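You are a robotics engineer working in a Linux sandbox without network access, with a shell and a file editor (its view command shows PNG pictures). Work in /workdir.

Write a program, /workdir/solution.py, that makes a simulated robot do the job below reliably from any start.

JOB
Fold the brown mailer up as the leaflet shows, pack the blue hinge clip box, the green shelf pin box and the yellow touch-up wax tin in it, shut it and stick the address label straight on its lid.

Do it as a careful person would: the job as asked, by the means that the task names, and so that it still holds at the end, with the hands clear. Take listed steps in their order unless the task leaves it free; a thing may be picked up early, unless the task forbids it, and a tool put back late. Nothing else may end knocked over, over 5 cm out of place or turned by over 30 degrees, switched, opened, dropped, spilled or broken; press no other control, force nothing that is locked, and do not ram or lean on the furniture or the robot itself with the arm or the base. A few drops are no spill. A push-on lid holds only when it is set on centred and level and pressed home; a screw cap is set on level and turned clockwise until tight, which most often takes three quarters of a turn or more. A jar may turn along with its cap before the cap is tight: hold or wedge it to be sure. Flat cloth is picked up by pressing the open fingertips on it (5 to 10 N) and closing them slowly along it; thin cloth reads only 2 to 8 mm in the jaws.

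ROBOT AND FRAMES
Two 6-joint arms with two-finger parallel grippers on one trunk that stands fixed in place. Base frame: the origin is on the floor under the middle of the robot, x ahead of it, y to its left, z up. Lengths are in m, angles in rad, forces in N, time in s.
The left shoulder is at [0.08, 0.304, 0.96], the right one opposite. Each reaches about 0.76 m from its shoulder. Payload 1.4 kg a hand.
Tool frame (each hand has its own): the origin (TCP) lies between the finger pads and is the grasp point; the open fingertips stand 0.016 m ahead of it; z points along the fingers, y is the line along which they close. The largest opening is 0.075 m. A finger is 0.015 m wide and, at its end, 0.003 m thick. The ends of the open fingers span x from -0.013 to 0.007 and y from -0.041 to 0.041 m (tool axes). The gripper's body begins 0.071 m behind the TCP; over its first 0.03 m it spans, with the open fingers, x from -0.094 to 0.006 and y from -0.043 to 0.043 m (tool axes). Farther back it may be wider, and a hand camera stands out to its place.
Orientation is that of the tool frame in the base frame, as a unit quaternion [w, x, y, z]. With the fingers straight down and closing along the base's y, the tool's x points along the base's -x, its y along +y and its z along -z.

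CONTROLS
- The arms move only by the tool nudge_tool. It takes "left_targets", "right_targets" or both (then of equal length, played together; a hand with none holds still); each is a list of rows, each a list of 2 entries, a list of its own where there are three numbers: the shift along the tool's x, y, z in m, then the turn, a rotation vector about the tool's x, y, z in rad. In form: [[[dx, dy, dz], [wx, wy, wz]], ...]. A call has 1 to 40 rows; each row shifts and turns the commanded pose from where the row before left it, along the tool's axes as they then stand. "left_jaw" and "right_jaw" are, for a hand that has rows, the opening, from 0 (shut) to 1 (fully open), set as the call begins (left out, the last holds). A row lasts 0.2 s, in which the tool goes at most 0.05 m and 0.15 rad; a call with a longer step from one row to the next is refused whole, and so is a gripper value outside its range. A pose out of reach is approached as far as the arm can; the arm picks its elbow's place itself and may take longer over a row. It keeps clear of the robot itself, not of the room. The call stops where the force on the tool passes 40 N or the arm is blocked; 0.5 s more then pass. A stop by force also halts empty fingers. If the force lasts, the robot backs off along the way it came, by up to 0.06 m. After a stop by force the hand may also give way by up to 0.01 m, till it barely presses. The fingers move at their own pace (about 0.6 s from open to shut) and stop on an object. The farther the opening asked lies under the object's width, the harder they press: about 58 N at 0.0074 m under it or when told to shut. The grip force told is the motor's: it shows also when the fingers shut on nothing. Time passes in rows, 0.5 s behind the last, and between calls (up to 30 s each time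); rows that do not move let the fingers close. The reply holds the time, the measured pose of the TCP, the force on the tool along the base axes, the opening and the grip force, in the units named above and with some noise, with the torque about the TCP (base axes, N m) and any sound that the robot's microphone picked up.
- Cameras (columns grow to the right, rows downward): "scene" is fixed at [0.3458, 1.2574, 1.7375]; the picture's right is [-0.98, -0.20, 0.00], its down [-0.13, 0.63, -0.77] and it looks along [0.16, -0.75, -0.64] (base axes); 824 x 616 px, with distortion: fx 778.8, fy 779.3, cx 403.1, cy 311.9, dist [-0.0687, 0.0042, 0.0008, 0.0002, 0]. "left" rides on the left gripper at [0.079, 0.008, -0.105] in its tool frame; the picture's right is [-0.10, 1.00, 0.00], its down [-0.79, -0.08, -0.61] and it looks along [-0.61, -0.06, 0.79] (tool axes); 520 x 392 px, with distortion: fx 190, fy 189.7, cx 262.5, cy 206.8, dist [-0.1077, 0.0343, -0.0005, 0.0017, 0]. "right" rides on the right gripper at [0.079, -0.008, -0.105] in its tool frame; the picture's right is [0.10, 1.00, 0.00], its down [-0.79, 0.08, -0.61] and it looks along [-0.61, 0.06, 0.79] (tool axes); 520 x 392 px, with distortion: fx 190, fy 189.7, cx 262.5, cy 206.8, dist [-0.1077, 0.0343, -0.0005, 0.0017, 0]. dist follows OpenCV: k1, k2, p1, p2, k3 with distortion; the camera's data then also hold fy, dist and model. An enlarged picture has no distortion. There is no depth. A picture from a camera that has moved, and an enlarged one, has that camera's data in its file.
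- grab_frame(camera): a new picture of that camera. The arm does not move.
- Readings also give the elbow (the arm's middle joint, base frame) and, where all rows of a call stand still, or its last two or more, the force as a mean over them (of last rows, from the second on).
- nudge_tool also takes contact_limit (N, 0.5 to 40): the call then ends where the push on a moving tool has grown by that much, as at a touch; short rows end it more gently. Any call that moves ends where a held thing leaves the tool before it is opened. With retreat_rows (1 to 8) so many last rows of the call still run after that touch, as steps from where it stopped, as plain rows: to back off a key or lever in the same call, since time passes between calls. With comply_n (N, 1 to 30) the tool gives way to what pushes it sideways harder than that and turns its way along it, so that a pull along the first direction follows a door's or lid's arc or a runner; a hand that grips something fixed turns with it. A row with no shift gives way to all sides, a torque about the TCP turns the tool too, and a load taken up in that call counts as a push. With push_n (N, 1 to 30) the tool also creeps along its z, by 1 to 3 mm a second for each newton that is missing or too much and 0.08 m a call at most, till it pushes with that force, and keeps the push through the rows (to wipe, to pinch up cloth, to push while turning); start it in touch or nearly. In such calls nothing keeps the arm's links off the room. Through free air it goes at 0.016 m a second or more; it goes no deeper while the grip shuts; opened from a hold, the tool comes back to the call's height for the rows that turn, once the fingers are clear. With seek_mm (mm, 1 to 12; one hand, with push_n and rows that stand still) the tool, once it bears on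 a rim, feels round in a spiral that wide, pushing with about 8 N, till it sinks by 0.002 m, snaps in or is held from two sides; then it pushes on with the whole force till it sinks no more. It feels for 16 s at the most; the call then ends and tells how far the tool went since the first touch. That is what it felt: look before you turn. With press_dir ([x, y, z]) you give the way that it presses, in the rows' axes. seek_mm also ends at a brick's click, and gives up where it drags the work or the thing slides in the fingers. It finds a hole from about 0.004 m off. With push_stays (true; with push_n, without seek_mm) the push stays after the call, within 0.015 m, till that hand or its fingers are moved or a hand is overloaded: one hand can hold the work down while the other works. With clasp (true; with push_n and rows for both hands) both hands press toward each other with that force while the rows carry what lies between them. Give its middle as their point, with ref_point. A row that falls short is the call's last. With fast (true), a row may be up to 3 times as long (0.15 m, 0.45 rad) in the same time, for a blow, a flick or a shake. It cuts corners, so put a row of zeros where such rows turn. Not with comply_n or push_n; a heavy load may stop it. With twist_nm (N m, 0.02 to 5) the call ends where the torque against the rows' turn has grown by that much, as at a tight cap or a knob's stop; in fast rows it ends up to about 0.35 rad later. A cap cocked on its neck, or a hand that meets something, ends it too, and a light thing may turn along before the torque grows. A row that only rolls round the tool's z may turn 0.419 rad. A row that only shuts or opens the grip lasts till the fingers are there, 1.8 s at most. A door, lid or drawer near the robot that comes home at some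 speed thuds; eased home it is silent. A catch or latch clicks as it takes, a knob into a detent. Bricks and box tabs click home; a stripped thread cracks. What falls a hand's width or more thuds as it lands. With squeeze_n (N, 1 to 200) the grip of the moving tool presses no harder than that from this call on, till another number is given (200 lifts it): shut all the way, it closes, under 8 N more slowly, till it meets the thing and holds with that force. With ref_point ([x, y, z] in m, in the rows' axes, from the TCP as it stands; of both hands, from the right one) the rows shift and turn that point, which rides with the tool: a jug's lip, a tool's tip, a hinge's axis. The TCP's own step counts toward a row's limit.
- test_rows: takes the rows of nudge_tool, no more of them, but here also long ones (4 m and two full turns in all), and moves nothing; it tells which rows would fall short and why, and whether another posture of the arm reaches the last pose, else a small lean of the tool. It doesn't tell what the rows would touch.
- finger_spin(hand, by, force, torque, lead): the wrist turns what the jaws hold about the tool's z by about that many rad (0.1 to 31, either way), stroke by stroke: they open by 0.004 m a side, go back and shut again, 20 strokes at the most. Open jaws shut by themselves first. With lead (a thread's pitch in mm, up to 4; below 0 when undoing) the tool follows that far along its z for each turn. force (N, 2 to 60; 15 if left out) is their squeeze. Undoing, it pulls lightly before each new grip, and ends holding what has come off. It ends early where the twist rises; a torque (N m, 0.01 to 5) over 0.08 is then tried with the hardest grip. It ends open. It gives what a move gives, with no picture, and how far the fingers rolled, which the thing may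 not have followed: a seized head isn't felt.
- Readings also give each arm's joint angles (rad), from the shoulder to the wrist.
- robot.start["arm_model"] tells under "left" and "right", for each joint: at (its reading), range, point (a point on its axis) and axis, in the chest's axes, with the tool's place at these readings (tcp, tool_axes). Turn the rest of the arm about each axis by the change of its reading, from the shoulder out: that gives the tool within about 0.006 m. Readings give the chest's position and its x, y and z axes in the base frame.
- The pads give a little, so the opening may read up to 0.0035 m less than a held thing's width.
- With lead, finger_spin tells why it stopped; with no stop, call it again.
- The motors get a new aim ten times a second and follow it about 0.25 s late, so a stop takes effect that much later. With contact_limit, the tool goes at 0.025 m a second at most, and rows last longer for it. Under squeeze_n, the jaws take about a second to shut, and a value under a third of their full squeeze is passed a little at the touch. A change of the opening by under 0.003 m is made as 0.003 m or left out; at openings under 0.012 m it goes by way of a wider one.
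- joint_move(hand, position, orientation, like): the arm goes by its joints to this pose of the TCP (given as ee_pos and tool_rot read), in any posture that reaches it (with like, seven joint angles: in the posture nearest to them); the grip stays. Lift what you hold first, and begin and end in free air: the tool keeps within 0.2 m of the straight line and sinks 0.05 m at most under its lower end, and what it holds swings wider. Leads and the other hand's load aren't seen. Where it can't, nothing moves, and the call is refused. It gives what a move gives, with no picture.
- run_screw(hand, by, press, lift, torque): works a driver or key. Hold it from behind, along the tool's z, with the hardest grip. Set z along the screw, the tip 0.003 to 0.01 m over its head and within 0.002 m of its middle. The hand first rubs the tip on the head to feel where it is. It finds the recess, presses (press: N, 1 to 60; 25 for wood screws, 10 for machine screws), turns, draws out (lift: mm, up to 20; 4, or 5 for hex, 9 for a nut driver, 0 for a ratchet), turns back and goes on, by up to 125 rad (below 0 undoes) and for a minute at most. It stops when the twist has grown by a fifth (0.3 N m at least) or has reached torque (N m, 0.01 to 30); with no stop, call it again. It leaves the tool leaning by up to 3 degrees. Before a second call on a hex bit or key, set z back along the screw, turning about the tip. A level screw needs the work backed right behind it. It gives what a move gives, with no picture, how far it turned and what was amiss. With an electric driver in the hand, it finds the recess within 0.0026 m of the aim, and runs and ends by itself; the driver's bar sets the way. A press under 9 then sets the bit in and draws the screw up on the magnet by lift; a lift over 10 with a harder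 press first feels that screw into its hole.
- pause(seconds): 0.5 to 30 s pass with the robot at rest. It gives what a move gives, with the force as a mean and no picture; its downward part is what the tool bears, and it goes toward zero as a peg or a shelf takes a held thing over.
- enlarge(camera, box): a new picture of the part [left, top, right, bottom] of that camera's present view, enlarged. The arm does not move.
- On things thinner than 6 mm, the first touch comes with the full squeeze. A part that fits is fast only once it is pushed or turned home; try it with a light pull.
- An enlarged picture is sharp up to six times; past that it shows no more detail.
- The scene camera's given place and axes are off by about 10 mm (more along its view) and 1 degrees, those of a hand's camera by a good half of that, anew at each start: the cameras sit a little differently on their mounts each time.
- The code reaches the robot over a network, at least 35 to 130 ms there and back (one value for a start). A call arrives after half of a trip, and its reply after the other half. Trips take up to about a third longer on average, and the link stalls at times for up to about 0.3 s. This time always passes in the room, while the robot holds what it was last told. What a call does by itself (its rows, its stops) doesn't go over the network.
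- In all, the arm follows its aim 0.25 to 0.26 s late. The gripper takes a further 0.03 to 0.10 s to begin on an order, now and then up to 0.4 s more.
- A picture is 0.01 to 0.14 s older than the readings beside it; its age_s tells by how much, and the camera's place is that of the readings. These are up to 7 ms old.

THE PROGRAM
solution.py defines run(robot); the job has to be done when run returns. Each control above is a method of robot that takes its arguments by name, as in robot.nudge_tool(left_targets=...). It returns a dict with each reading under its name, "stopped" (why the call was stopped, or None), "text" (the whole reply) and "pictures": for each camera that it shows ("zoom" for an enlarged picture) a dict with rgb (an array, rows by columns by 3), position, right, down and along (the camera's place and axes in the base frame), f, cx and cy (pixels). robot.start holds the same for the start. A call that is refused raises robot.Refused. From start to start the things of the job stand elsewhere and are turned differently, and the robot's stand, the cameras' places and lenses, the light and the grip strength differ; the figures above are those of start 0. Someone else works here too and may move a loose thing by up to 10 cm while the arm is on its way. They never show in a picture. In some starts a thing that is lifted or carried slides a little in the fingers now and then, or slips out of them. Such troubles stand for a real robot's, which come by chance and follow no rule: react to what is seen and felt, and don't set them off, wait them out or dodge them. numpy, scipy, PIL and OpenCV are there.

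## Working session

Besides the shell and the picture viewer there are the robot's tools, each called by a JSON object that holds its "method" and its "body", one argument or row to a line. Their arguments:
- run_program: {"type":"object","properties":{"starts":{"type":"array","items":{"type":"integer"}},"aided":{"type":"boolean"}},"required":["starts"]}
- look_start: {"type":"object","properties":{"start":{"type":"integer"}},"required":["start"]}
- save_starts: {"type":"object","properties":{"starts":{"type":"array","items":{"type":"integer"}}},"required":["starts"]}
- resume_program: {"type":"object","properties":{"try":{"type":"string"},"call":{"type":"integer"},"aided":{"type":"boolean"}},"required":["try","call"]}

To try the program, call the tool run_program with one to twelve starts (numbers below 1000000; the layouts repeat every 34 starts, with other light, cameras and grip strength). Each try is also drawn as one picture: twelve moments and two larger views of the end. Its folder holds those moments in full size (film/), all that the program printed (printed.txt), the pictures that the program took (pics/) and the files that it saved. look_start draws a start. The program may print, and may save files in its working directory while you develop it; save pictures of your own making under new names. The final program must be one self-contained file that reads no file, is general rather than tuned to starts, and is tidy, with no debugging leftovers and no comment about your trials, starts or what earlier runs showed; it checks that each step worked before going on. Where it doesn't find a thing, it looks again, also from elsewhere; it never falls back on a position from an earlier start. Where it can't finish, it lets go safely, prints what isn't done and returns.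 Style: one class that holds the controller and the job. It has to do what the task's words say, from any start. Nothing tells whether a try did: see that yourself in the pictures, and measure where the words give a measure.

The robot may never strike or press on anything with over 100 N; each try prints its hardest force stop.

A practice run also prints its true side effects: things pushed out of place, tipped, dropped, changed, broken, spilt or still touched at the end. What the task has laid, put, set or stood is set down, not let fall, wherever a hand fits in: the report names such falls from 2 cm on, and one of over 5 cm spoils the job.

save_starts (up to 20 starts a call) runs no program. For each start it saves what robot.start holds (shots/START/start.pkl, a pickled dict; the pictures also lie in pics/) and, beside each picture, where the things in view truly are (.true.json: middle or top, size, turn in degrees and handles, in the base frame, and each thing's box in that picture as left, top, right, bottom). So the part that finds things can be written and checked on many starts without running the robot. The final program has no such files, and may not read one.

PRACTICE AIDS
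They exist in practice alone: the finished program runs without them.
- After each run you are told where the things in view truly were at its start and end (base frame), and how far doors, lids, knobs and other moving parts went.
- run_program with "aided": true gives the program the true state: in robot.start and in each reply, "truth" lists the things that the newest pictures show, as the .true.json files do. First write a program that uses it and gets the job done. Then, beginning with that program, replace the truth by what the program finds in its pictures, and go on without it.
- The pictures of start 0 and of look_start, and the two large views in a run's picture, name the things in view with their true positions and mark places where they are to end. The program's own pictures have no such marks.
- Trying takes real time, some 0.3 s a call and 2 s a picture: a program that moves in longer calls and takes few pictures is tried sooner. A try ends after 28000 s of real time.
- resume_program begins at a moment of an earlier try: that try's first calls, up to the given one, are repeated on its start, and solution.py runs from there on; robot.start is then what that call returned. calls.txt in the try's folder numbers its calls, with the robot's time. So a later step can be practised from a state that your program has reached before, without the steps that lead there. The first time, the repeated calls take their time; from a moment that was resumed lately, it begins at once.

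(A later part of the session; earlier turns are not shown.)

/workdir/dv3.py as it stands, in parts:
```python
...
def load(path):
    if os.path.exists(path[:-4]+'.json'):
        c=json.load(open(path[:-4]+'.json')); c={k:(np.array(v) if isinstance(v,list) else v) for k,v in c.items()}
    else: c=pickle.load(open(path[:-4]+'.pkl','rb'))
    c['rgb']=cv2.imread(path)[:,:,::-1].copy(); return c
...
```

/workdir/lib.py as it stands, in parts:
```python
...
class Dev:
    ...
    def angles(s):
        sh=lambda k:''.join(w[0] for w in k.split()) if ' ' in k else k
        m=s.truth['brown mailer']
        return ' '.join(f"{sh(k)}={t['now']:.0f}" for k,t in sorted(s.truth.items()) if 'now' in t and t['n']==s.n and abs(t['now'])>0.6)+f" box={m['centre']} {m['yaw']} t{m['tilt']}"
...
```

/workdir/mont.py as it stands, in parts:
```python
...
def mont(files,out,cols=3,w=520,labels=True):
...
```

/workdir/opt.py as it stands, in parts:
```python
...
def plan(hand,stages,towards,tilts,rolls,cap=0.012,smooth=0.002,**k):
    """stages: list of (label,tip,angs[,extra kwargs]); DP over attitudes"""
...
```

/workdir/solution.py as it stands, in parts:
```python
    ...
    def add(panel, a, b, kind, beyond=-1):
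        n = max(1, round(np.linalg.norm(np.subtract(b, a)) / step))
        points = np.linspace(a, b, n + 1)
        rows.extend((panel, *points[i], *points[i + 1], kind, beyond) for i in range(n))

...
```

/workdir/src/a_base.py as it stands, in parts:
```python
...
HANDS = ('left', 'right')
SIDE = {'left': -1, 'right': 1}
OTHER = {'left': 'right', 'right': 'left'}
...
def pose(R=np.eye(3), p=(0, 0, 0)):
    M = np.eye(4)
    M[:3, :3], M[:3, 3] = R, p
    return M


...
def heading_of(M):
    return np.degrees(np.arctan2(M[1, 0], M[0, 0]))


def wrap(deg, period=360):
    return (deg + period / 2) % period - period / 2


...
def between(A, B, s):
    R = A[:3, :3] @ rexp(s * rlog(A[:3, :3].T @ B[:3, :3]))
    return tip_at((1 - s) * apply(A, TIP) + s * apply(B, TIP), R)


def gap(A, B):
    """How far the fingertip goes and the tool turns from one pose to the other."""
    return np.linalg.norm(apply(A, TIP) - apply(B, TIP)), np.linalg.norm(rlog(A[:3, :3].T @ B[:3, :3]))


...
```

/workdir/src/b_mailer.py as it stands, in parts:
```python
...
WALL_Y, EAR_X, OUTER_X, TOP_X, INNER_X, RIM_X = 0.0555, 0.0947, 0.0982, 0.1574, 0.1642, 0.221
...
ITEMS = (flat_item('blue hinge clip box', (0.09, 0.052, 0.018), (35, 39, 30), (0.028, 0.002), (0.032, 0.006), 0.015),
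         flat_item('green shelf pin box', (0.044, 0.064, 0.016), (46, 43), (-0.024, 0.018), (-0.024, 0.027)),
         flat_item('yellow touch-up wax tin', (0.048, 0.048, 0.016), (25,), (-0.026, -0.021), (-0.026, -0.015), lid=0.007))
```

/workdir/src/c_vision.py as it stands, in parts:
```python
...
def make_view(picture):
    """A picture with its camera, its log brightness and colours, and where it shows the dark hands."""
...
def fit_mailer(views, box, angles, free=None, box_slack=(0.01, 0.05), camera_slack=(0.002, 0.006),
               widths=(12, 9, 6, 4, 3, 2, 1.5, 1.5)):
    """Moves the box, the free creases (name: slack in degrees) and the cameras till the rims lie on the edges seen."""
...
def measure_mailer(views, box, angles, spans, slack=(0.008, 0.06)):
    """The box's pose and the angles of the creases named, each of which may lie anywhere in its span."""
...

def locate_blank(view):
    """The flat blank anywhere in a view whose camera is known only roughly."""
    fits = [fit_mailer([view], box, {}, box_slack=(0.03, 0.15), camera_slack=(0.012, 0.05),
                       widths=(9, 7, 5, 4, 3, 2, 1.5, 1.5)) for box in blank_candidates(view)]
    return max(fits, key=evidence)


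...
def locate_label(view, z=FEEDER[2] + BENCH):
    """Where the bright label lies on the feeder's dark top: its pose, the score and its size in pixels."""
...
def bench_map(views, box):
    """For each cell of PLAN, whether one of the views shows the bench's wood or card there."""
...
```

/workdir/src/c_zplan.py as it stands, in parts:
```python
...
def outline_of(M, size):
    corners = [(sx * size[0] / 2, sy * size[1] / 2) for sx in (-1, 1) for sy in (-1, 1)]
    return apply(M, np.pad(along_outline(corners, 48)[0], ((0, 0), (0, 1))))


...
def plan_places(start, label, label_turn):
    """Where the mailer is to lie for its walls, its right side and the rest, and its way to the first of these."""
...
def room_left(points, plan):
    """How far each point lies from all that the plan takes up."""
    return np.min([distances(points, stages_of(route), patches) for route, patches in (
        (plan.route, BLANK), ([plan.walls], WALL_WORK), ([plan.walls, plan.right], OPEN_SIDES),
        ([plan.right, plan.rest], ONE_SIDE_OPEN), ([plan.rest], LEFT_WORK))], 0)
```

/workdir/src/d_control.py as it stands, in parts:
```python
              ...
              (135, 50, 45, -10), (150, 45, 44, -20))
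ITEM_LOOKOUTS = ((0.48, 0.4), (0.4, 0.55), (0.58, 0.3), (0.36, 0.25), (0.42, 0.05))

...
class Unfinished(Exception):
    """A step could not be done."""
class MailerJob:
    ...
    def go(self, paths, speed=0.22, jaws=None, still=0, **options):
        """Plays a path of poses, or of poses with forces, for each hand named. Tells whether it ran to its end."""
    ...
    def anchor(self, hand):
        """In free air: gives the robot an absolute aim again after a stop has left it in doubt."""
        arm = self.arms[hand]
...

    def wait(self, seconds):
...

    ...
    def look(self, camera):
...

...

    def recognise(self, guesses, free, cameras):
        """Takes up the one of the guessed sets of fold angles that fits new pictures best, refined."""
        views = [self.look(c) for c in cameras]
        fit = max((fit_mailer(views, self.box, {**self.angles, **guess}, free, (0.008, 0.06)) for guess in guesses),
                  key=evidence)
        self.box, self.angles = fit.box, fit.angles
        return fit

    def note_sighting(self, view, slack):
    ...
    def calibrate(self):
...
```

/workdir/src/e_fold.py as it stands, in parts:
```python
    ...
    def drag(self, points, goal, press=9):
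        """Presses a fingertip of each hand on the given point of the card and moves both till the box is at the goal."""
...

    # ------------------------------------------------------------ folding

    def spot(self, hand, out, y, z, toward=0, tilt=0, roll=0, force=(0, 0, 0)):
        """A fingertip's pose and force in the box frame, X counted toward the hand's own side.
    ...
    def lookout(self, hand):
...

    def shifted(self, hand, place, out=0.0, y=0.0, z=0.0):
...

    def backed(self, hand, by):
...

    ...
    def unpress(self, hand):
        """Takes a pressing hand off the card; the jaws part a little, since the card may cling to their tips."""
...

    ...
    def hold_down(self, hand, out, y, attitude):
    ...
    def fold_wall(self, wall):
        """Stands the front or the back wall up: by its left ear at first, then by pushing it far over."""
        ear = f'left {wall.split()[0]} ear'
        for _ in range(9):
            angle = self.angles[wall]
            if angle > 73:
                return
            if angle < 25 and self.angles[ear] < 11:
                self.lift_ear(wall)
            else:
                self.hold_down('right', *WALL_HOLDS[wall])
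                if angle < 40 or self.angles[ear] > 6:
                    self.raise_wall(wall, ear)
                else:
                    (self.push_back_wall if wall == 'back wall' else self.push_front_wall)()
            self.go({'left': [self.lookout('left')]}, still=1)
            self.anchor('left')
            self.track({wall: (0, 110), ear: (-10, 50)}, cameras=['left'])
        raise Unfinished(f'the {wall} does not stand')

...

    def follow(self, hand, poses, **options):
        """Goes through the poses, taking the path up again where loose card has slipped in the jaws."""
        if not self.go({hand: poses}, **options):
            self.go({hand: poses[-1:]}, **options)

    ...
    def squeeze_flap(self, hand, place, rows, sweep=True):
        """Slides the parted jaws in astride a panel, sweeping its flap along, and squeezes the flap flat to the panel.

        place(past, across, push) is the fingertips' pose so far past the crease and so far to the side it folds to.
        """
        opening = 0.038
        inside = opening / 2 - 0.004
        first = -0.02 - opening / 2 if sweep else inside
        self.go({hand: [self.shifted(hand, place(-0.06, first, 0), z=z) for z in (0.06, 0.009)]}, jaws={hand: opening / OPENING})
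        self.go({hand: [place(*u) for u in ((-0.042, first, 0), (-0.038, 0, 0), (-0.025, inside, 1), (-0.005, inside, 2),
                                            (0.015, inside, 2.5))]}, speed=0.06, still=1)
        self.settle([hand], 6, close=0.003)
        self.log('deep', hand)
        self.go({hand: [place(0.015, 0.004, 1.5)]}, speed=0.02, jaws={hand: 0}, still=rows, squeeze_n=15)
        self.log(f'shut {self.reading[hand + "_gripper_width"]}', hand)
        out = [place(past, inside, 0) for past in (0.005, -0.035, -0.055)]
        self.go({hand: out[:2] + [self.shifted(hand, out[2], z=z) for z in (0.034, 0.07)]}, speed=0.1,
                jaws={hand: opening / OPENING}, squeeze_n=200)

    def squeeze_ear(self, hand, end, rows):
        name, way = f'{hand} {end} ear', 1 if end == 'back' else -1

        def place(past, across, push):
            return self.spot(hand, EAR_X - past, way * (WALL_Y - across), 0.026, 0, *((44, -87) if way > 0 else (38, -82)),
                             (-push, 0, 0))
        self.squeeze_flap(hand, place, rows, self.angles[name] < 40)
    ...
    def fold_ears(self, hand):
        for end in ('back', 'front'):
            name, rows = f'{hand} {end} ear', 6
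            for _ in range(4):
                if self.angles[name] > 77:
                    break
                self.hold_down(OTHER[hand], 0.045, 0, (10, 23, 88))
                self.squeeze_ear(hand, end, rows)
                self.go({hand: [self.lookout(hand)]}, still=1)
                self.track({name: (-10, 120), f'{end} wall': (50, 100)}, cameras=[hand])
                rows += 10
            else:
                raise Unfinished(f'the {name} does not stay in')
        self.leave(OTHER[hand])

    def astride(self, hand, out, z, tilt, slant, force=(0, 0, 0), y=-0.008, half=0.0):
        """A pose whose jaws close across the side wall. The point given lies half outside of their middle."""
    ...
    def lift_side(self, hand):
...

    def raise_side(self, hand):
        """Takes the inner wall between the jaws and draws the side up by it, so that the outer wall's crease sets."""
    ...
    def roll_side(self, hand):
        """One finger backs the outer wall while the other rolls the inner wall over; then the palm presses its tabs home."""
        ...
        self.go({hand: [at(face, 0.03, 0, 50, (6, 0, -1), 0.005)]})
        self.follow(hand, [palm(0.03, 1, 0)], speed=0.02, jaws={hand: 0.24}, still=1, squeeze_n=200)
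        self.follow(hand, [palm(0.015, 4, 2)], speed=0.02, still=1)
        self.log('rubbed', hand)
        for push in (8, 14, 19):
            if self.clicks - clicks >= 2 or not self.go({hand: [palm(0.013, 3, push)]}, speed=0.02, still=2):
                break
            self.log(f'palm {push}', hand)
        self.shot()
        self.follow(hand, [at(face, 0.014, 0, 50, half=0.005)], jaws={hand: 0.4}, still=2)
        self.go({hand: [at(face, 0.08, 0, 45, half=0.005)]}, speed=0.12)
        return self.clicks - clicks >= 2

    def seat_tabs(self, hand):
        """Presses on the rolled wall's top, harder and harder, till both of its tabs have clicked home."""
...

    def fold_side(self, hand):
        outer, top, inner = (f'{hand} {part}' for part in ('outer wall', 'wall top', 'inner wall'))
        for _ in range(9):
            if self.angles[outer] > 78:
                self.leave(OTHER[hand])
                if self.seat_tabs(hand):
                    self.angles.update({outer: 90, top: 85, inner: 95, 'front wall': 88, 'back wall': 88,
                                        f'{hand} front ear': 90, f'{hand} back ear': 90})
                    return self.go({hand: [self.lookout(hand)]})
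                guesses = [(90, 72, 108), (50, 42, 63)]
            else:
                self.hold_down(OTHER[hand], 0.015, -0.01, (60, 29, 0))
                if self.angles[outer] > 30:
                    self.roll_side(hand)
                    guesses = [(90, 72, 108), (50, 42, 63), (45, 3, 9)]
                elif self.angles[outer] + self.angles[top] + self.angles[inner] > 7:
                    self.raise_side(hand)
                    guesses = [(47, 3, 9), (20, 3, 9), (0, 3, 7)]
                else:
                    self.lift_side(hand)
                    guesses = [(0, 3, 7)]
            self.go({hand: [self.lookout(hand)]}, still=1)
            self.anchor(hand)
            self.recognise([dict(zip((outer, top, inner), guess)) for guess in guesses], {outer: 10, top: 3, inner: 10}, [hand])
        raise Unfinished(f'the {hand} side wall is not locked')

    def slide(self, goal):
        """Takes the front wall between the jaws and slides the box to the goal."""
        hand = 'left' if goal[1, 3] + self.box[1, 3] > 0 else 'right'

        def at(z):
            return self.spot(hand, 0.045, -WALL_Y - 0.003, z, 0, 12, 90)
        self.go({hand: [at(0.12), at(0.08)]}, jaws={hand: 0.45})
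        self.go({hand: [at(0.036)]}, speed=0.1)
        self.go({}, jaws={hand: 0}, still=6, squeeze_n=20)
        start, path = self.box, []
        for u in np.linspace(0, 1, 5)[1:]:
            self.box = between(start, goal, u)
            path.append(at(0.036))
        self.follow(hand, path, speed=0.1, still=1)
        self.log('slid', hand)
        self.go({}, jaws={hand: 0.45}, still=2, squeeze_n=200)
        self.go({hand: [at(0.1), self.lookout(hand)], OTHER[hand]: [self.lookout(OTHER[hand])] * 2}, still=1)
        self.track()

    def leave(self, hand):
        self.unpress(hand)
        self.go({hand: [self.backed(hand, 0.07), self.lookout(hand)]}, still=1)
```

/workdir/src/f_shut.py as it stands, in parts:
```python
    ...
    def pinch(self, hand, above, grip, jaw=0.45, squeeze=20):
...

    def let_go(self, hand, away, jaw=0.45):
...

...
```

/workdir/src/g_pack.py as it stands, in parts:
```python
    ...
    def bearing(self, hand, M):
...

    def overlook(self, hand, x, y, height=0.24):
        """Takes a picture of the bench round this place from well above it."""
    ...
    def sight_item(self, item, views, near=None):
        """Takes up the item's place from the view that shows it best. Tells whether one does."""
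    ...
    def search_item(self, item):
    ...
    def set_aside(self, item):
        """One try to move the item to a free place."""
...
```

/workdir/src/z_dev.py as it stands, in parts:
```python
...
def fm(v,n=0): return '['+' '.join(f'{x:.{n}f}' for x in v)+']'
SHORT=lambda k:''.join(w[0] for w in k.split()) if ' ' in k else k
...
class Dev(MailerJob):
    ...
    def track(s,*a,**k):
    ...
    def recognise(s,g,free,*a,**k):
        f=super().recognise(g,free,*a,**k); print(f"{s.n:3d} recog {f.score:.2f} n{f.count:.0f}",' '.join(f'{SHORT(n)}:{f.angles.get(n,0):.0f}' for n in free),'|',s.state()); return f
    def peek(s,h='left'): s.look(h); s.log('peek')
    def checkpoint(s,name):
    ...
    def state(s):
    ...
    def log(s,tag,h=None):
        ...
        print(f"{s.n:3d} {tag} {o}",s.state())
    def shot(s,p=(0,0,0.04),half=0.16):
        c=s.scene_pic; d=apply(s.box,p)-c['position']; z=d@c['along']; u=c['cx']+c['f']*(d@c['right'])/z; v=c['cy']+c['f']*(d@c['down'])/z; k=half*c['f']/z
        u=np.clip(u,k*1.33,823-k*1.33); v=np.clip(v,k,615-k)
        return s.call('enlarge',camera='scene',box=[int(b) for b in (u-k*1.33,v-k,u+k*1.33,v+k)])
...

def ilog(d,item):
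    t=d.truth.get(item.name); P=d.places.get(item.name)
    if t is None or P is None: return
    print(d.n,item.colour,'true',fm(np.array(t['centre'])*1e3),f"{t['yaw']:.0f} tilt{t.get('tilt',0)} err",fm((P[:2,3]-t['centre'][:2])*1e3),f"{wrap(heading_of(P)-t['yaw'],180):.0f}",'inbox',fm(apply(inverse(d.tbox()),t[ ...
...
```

```bash
cd /workdir; cat mont.py; python3 mont.py /tmp/m.png 3 560 shots/{0,5,9,14,21,33}/pics/*scene.png; python3 - <<'E'
import json,glob,collections
c=collections.Counter()
for i in range(34):
    names=set()
    for f in glob.glob(f'/workdir/shots/{i}/pics/*.true.json'):
        t=json.load(open(f)); t=t if isinstance(t,list) else t.get('things',t)
        for x in t: names.add(x['name'])
    c.update(n for n in names if not n.startswith('brown mailer '))
print(c)
E
ls runs/073_start32 | head -20; tail -n 22 runs/073_start32/solution.py 2>/dev/null | cut -c1-260
```

```text
import sys,cv2,numpy as np
def mont(files,out,cols=3,w=520,labels=True):
    ims=[]
    for f in files:
        im=cv2.imread(f) if isinstance(f,str) else f
        h=int(im.shape[0]*w/im.shape[1]); im=cv2.resize(im,(w,h),interpolation=cv2.INTER_AREA if w<im.shape[1] else cv2.INTER_CUBIC)
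        if labels and isinstance(f,str):
            p=f.split('/'); t=(p[-3] if len(p)>2 else '')+'/'+p[-1][:-4]
            cv2.putText(im,t,(3,14),0,0.45,(0,0,0),3); cv2.putText(im,t,(3,14),0,0.45,(0,255,255),1)
        ims.append(im)
    H=max(i.shape[0] for i in ims); rows=(len(ims)+cols-1)//cols
    o=np.zeros((rows*H,cols*w,3),np.uint8)
    for k,i in enumerate(ims): o[k//cols*H:k//cols*H+i.shape[0],k%cols*w:(k%cols+1)*w]=i
    cv2.imwrite(out,o)
if __name__=='__main__':
    mont(sys.argv[4:],sys.argv[1],int(sys.argv[2]),int(sys.argv[3]))
Counter({'blue hinge clip box': 34, 'yellow touch-up wax tin': 34, 'brown mailer': 34, 'green shelf pin box': 34, 'address label': 34, 'label feeder': 16})
calls.txt
ck_held.pkl
ck_over.pkl
film
film.png
p419_right.pkl
p419_right.png
p421_right.pkl
p421_right.png
p423_right.pkl
p423_right.png
p424_scene.pkl
p424_scene.png
p426_right.pkl
p426_right.png
p427_scene.pkl
p427_scene.png
p429_right.pkl
p429_right.png
p430_scene.pkl
        return s.call('enlarge',camera='scene',box=[int(b) for b in (u-k*1.33,v-k,u+k*1.33,v+k)])
def make(robot):
    d=Dev(robot,CK)
    if CK is None: d.scene_pic={k:v for k,v in robot.start['pictures']['scene'].items() if k!='rgb'}
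    return d
CK='eJy9WnlAE8e/5wgISL3Fu6YWr6qYcOPRiaKuSpUiPgUVMcDCJoYk5uBQ8apa0NjaEquVej2t1gutolWrLFW0os8LBEVUrEc9AMWiVazWN7uzs+TgiO3vvfyR3Z35zsz3+/meM7sLBKuKvO3YX5qxj8FeaRy3zt7gpNPodZSRaXGP0aiSlcJEqUxBatgWgVKaSBotOgzOsaRSpyGNUcY+BCitWPL+obBKAuwZHDel6y4XAtw/OHLTmbzPSINAK5vN
def run(robot):
    d=make(robot); h='right'
    t=d.truth['address label']; L=pose(turn_z(t['yaw']),t['centre'])
    def lab(tag):
        t=d.truth['address label']; M=d.true_pose(h); print(d.n,tag,'label',t['centre'],t['yaw'],t['tilt'],t['size'],t['foot_top_z'],'in tool',fm(apply(inverse(M),t['centre'])*1e3),'w',d.reading['right_gripper_width'],'tipL',fm(apply(inverse(L)@M,TIP)*1e3),'fe
    def at(y,z,tilt=50): return L@tip_at([0,y,z],axes(lean(90,tilt),[1,0,0]))
    def zoom():
        d.shot(apply(inverse(d.box),apply(d.arms[h].aim,TIP+[0,0,0.02])),0.09)
    d.go({h:[at(-0.08,0.1)],'left':[d.spot('left',0.25,-0.03,0.2,0,10,0)]},jaws={h:0.35}); d.go({h:[at(-0.055,0)]},still=1); d.settle([h],3); d.look(h); lab('before')
    d.go({h:[at(-0.027,0)]},speed=0.05,still=1); d.look(h); lab('around')
    d.go({},jaws={h:0},still=6,squeeze_n=20); d.look(h); zoom(); lab('shut')
    d.follow(h,[at(-0.027,0.02),at(-0.015,0.045)],speed=0.04,still=1); d.look(h); zoom(); lab('peel1')
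    d.follow(h,[at(-0.01,0.07),at(-0.03,0.11)],speed=0.04,still=2); d.look(h); zoom(); lab('peel2')
    d.checkpoint('held')
    d.go({h:[d.box@tip_at([0.02,-0.03,0.17],axes(lean(90,50),[1,0,0]))],'left':[d.spot('left',0.13,0.0,0.12,0,45,0)]},speed=0.12,still=2); d.look(h); d.look('left'); lab('over')
    d.checkpoint('over')
```

View /tmp/m.png

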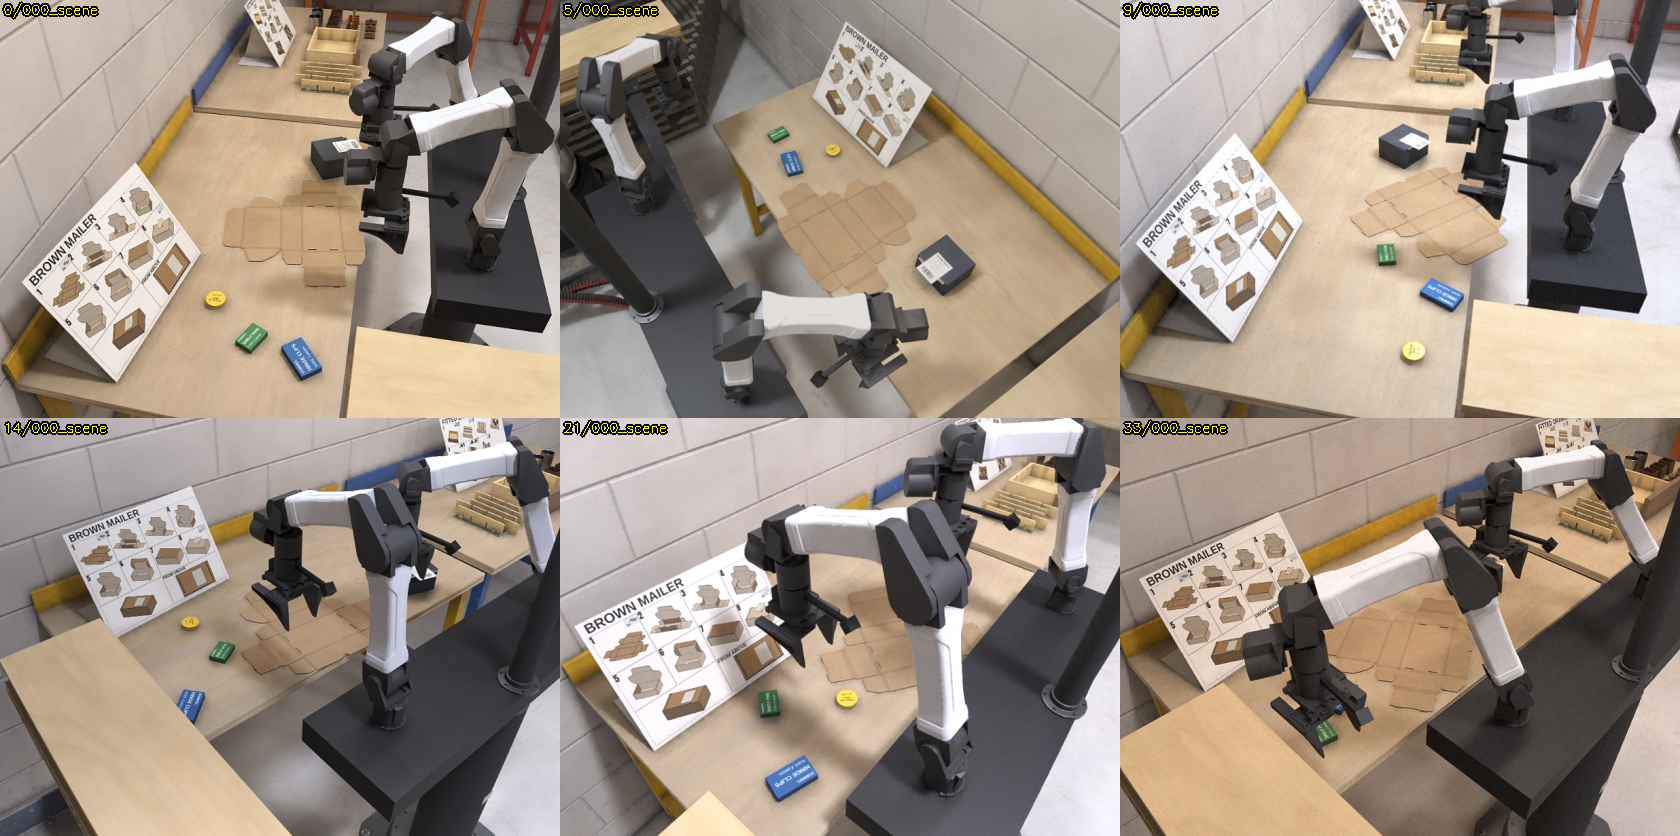

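```bash
cd /workdir; cat > /tmp/t.py <<'E'
exec(open('/workdir/clr.py').read().split("def job")[0])
import json
for i in range(0,34,3):
    st=pickle.load(open(f'/workdir/shots/{i}/start.pkl','rb')); o=''
    T={}
    for f in glob.glob(f'/workdir/shots/{i}/pics/*.true.json'):
        t=json.load(open(f)); t=t if isinstance(t,list) else t.get('things',t)
        T.update({x['name']:x for x in t})
    for c,p in st['pictures'].items():
        f=locate_label(make_view(p)); o+=f" {c}:{f.score:.2f}/{np.linalg.norm(f.pose[:3,3]-T['address label']['centre'])*1e3:.0f}"
    print(i,o)
E
python3 /tmp/t.py; python3 - <<'E'
import cv2
ims=[cv2.imread(f'/workdir/runs/073_start32/p{n}_right.png') for n in (419,421,423,426,429)]+[cv2.imread('/workdir/runs/073_start32/p430_scene.png')]
import sys; sys.path.insert(0,'/workdir')
from mont import mont
mont(ims,'/tmp/m.png',3,480)
E
```

```text
0  scene:0.86/21 right:0.50/251 left:0.27/347
3  scene:0.32/256 right:0.90/5 left:0.12/418
6  scene:0.76/19 right:0.86/13 left:0.00/351
9  scene:0.77/33 right:0.44/383 left:0.46/13
12  scene:0.00/246 right:0.75/13 left:0.00/436
15  scene:0.81/218 right:0.90/44 left:0.10/398
18  scene:0.85/346 right:0.32/49 left:0.70/38
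21  scene:0.22/345 right:0.81/38 left:0.00/516
24  scene:0.93/12 right:0.98/18 left:0.41/43
27  scene:0.90/32 right:0.90/15 left:0.11/375
30  scene:0.74/26 right:0.00/213 left:0.00/455
33  scene:0.00/160 right:0.00/316 left:0.00/360
```

View /tmp/m.png

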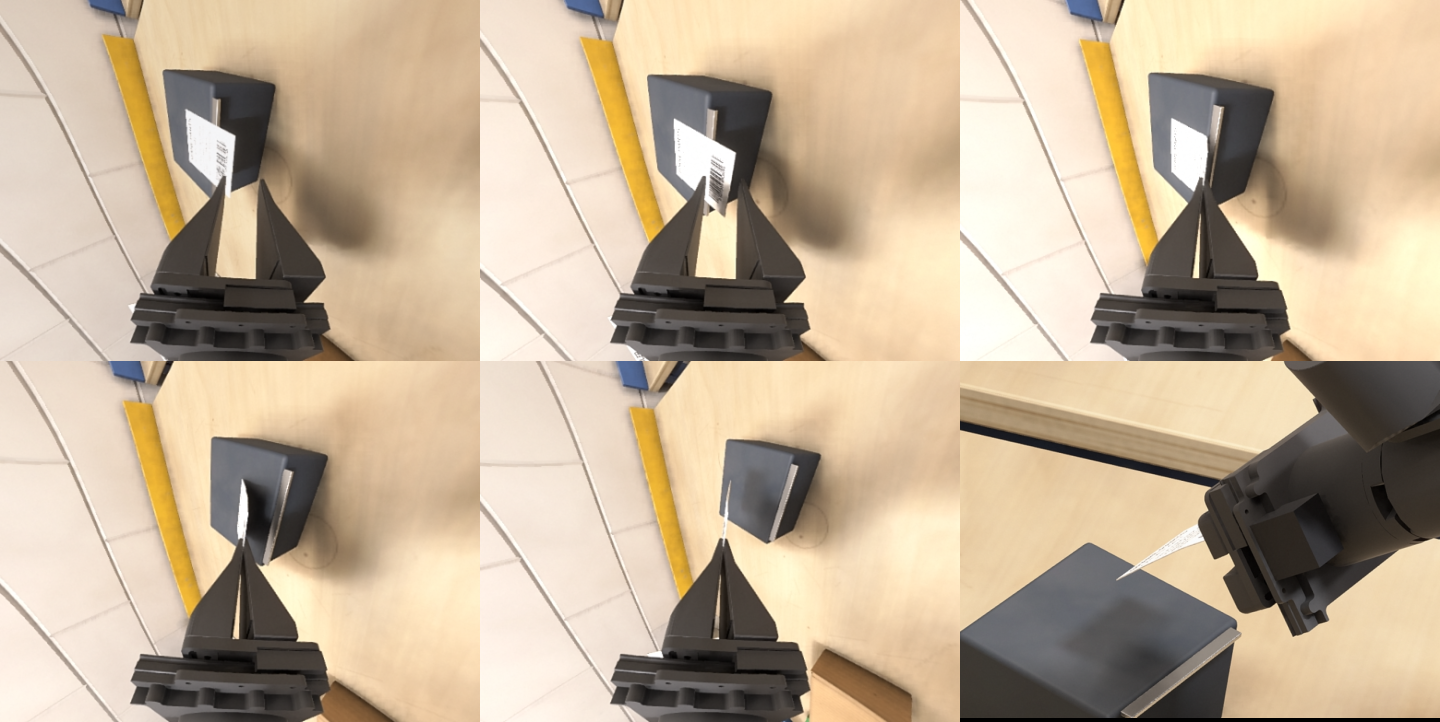

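```bash
cd /workdir; python3 - <<'E'
s=open('src/e_fold.py').read()
a=s.index("    def fold_side(self, hand):"); b=s.index("    def slide(self, goal):")
s=s[:a]+'''    def fold_side(self, hand):
        """Lifts, raises and rolls the side wall; the jaws' width and the tabs' clicks tell how far it has got."""
        outer, top, inner = (f'{hand} {part}' for part in ('outer wall', 'wall top', 'inner wall'))
        for _ in range(4):
            self.hold_down(OTHER[hand], 0.015, -0.01, (60, 29, 0))
            self.lift_side(hand)
            if self.raise_side(hand):
                break
            self.go({hand: [self.lookout(hand)]}, still=1)
            self.anchor(hand)
            self.watch({inner: (0, 40)}, [hand])
        else:
            raise Unfinished(f'the {hand} side wall does not come up')
        for _ in range(3):
            self.hold_down(OTHER[hand], 0.015, -0.01, (60, 29, 0))
            locked = self.roll_side(hand)
            self.go({hand: [self.lookout(hand)]}, still=1)
            self.anchor(hand)
            if not locked:
                guesses = [dict(zip((outer, top, inner), guess)) for guess in ((90, 72, 108), (50, 42, 63), (45, 3, 9))]
                if self.recognise(guesses, {outer: 10, top: 3, inner: 10}, [hand])[outer] > 78:
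                    self.leave(OTHER[hand])
                    locked = self.seat_tabs(hand)
            if locked:
                self.angles.update({outer: 90, top: 81, inner: 99, 'front wall': 88, 'back wall': 88,
                                    f'{hand} front ear': 90, f'{hand} back ear': 90})
                return self.park(*HANDS)
        raise Unfinished(f'the {hand} side wall is not locked')

'''+s[b:]
a=s.index("    def slide(self, goal):")
s=s[:a]+'''    def slide(self, goal):
        """Takes the front wall between the jaws and slides the box to the goal."""
        hand = 'left' if goal[1, 3] + self.box[1, 3] > 0 else 'right'

        def at(z):
            return self.spot(hand, 0.045, -WALL_Y - 0.003, z, 0, 12, 90)
        for _ in range(3):
            self.watch()
            if np.less(gap(self.box, goal), (0.012, 0.09)).all():
                return
            beside = self.spot(OTHER[hand], 0.2 + max(0, SIDE[hand] * (goal[1, 3] - self.box[1, 3])), -0.03, 0.18, 20, 22, 30)
            self.go({OTHER[hand]: [beside]})
            self.pinch(hand, [at(0.12), at(0.08)], at(0.036))
            start, path = self.box, []
            for u in np.linspace(0, 1, 5)[1:]:
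                self.box = between(start, goal, u)
                path.append(at(0.036))
            self.follow(hand, path, speed=0.08, still=1)
            self.log('slid', hand)
            self.let_go(hand, [at(0.1)])
            self.park(*HANDS)
        self.watch()

    def leave(self, hand):
        self.unpress(hand)
        self.go({hand: [self.backed(hand, 0.07), self.lookout(hand)]}, still=1)

    def park(self, *hands):
        """Takes the hands to where their cameras overlook the box."""
        for hand in hands:
            if self.arms[hand].force[2] < -10:
                self.leave(hand)
        self.go({hand: [self.lookout(hand)] for hand in hands}, still=1)
        for hand in hands:
            self.anchor(hand)
'''
s=s.replace('''        self.log(f'shut {self.reading[hand + "_gripper_width"]}', hand)
        self.follow(hand, [at(*u, push=2.2) for u in np.linspace((6, 44), (88, 92), 7)[1:]], speed=0.1)
        self.wait(8)
        self.log('dwelt', hand)
        self.follow(hand, [at(*u) for u in np.linspace((88, 92), (56, 66), 4)[1:]], speed=0.1)
        self.go({}, jaws={hand: 0.35}, still=2, squeeze_n=200)
        self.go({hand: [self.backed(hand, 0.05), self.shifted(hand, self.backed(hand, 0.05), z=0.03)]})
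''','''        self.log(f'shut {self.reading[hand + "_gripper_width"]}', hand)
        held = self.pinches(hand)
        if held:
            self.follow(hand, [at(*u, push=2.2) for u in np.linspace((6, 44), (88, 92), 7)[1:]], speed=0.1)
            self.wait(8)
            self.log(f'dwelt {self.reading[hand + "_gripper_width"]}', hand)
            self.follow(hand, [at(*u) for u in np.linspace((88, 92), (56, 66), 4)[1:]], speed=0.1)
        self.go({}, jaws={hand: 0.35}, still=2, squeeze_n=200)
        self.go({hand: [self.backed(hand, 0.05), self.shifted(hand, self.backed(hand, 0.05), z=0.03)]})
        return held
''')
s=s.replace('''    def follow(self, hand, poses, **options):''','''    def pinches(self, hand):
        """Whether there is card between the shut jaws."""
        return self.reading[f'{hand}_gripper_width'] > 0.001

    def follow(self, hand, poses, **options):''')
s=s.replace('''            self.go({'left': [self.lookout('left')]}, still=1)
            self.anchor('left')
            self.track({wall: (0, 110), ear: (-10, 50)}, cameras=['left'])
''','''            self.park('left')
            self.watch({wall: (0, 110), ear: (-10, 50)}, ['left'])
''')
s=s.replace('''                self.go({hand: [self.lookout(hand)]}, still=1)
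                self.track({name: (-10, 120), f'{end} wall': (50, 100)}, cameras=[hand])
''','''                self.park(hand)
                self.watch({name: (-10, 120), f'{end} wall': (50, 100)}, [hand])
''')
s=s.replace('''            self.go({hand: [self.lookout(hand)]}, still=1)
            self.anchor(hand)
''','''            self.park(hand)
''')
s=s.replace('''        self.leave(OTHER[hand])

    def astride''','''        self.park(*HANDS)

    def astride''')
s=s.replace('''        self.shot()
        self.follow(hand, [at(face, 0.014''','''        self.follow(hand, [at(face, 0.014''')
s=s.replace('''    # ------------------------------------------------------------ folding
''','''    def bring_blank(self, goal):
        """Drags the flat blank to the goal, turning it by an eighth of a turn at the most in one go."""
        for _ in range(7):
            far, turn = gap(self.box, goal)
            if far < 0.012 and turn < 0.07:
                return
            stop = between(self.box, goal, min(1, 0.8 / turn))
            across = between(self.box, stop, 0.5)[1, :2]
            self.drag({hand: -0.1 * SIDE[hand] * across for hand in HANDS}, stop)
            self.watch()
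        raise Unfinished('the blank does not slide to its place')

    # ------------------------------------------------------------ folding
''')
open('src/e_fold.py','w').write(s)

s=open('src/d_control.py').read()
s=s.replace('''    def recognise(self, guesses, free, cameras):
        """Takes up the one of the guessed sets of fold angles that fits new pictures best, refined."""
        views = [self.look(c) for c in cameras]
        fit = max((fit_mailer(views, self.box, {**self.angles, **guess}, free, (0.008, 0.06)) for guess in guesses),
                  key=evidence)
        self.box, self.angles = fit.box, fit.angles
        return fit
''','''    def watch(self, spans=None, cameras=HANDS):
        """Tracks the box; where it is not seen in its place, both hands look for it from above."""
        if self.track(spans, cameras).score > 0.42:
            return
        for height in (0.2, 0.26):
            self.park(*HANDS)
            self.go({hand: [self.spot(hand, 0.16, -0.07, height, 20, 15, 30)] for hand in HANDS}, still=2)
            fit = search_mailer([self.look(hand) for hand in HANDS], self.box, self.angles, spans or {})
            self.log(f'search {fit.score:.2f} {fit.count:.0f}')
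            if fit.score > 0.42:
                self.box, self.angles = fit.box, fit.angles
                self.park(*HANDS)
                return self.track(spans)
        raise Unfinished('the mailer is not to be seen')

    def recognise(self, guesses, free, cameras):
        """The one of the guessed sets of fold angles that fits new pictures best, refined."""
        views = [self.look(c) for c in cameras]
        return max((fit_mailer(views, self.box, {**self.angles, **guess}, free, (0.008, 0.06)) for guess in guesses),
                   key=evidence).angles
''')
s=s.replace('''ITEM_LOOKOUTS =''','''LABEL_LOOKOUTS = ((0.42, -0.27), (0.55, -0.3), (0.36, -0.15), (0.36, -0.4))
ITEM_LOOKOUTS =''')
open('src/d_control.py','w').write(s)

s=open('src/c_vision.py').read()
s=s.replace('''def locate_blank(view):''','''def search_mailer(views, box, angles, spans):
    """The partly folded mailer anywhere within a hand's breadth of where it was."""
    shifts = [(x, y) for x in np.arange(-0.1, 0.11, 0.025) for y in np.arange(-0.1, 0.11, 0.025) if np.hypot(x, y) < 0.115]
    fits = [fit_mailer(views, pose(p=[*shift, 0]) @ box, angles, None, (0.03, 0.25), widths=(12, 8, 5, 3, 1.5))
            for shift in shifts]
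    return measure_mailer(views, max(fits, key=evidence).box, angles, spans)


def locate_blank(view):''')
open('src/c_vision.py','w').write(s)

s=open('src/z_dev.py').read()
s=s.replace('''f=super().recognise(g,free,*a,**k); print(f"{s.n:3d} recog {f.score:.2f} n{f.count:.0f}",' '.join(f'{SHORT(n)}:{f.angles.get(n,0):.0f}' for n in free),'|',s.state()); return f''','''f=super().recognise(g,free,*a,**k); print(f"{s.n:3d} recog",' '.join(f'{SHORT(n)}:{f.get(n,0):.0f}' for n in free),'|',s.state()); return f''')
open('src/z_dev.py','w').write(s)
E
cat > src/i_job.py <<'E'

    # ------------------------------------------------------------ the job

    def find_label(self):
        """Looks for the label from above till two looks from different places agree."""
        seen = [locate_label(view) for view in self.survey if view.camera == 'right']
        for x, y in LABEL_LOOKOUTS:
            found = locate_label(self.overlook('right', x, y, 0.27))
            self.log(f'label {found.score:.2f} {fm(found.pose[:3, 3] * 1e3)} {heading_of(found.pose):.0f}')
            if found.score > 0.3 and any(f.score > 0.2 and np.less(gap(f.pose, found.pose), (0.025, 0.3)).all() for f in seen):
                self.label = found.pose
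                return
            seen.append(found)
        raise Unfinished('the label is not to be seen')

    def find_items(self):
        views = [self.overlook('left', x, y) for x, y in ITEM_LOOKOUTS[:2]]
        self.wood = bench_map(self.survey + views, self.box)
        for item in ITEMS:
            if not self.sight_item(item, views + [view for view in self.survey if view.camera == 'left']):
                self.search_item(item)
            self.ilog(item)

    def label_camera(self):
        """On which side of the fingers the right hand's camera has to be for its wrist to reach the label."""
        return 1 if wrap(heading_of(self.label) + 90 - self.bearing('right', self.label)) <= 30 else -1

    def in_the_way(self, item):
        return room_left(outline_of(self.places[item.name], item.size), self.plan).min() < 0.008

    def make_room(self):
        """Plans where the mailer is to lie, and moves the items out of its way."""
        self.find_label()
        self.find_items()
        self.plan = plan_places(self.box, self.label, -88 if self.label_camera() > 0 else -70)
        self.log('plan ' + ' '.join(fm([*M[:2, 3] * 1e3, heading_of(M)]) for M in self.plan.route + [self.plan.right, self.plan.rest]))
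        for _ in range(9):
            blocking = [item for item in ITEMS if self.in_the_way(item)]
            if not blocking:
                return
            self.set_aside(max(blocking, key=lambda item: self.places[item.name][1, 3]))
        raise Unfinished('there is no room to fold the mailer')

    def fold_box(self):
        self.park(*HANDS)
        self.watch()
        for goal in self.plan.route[1:]:
            self.bring_blank(goal)
        self.park(*HANDS)
        self.watch()
        self.checkpoint('dragged')
        self.fold_wall('back wall')
        self.fold_wall('front wall')
        self.checkpoint('walls')
        self.fold_ears('left')
        self.slide(self.plan.right)
        self.fold_ears('right')
        self.watch()
        self.checkpoint('ears')
        self.fold_side('right')
        self.slide(self.plan.rest)
        self.checkpoint('rside')
        self.fold_side('left')
        self.watch()
        self.checkpoint('sides')
E
python3 - <<'E'
s=open('/workdir/src/z_dev.py').read()
s=s.replace("def make(robot):","""import builtins,traceback
LOG=open('log.txt','w')
def print(*a,**k): builtins.print(*a,**k,file=LOG); LOG.flush()
def attempt(d,f):
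    try: f()
    except Exception as e:
        print(traceback.format_exc()); builtins.print('FAIL',d.n,repr(e)[:200])
    else: builtins.print('ok',d.n)
def make(robot):""")
s=s.replace("    def shot(s,p","    def shot0(s,p").replace("    def peek(s,","    def shot(s,*a): pass\n    def peek(s,")
open('/workdir/src/z_dev.py','w').write(s)
E
cat > e1.py <<'E'
def run(robot):
    d=make(robot)
    def f():
        d.calibrate(); d.log('cal '+fm(d.misfit,1)); d.make_room(); d.checkpoint('room')
        cv2.imwrite('wood.png',np.uint8(d.wood)*255)
        d.park(*HANDS); d.watch()
        for goal in d.plan.route[1:]: d.bring_blank(goal)
        d.park(*HANDS); d.watch(); d.checkpoint('dragged')
    attempt(d,f)
E
./mk e1.py; sed -i 's/def ilog(d,item):/def ilog(d,item):/' src/z_dev.py; grep -n "def between" -A3 src/a_base.py
```

```text
102:def between(A, B, s):
103-    R = A[:3, :3] @ rexp(s * rlog(A[:3, :3].T @ B[:3, :3]))
104-    return tip_at((1 - s) * apply(A, TIP) + s * apply(B, TIP), R)
105-
```

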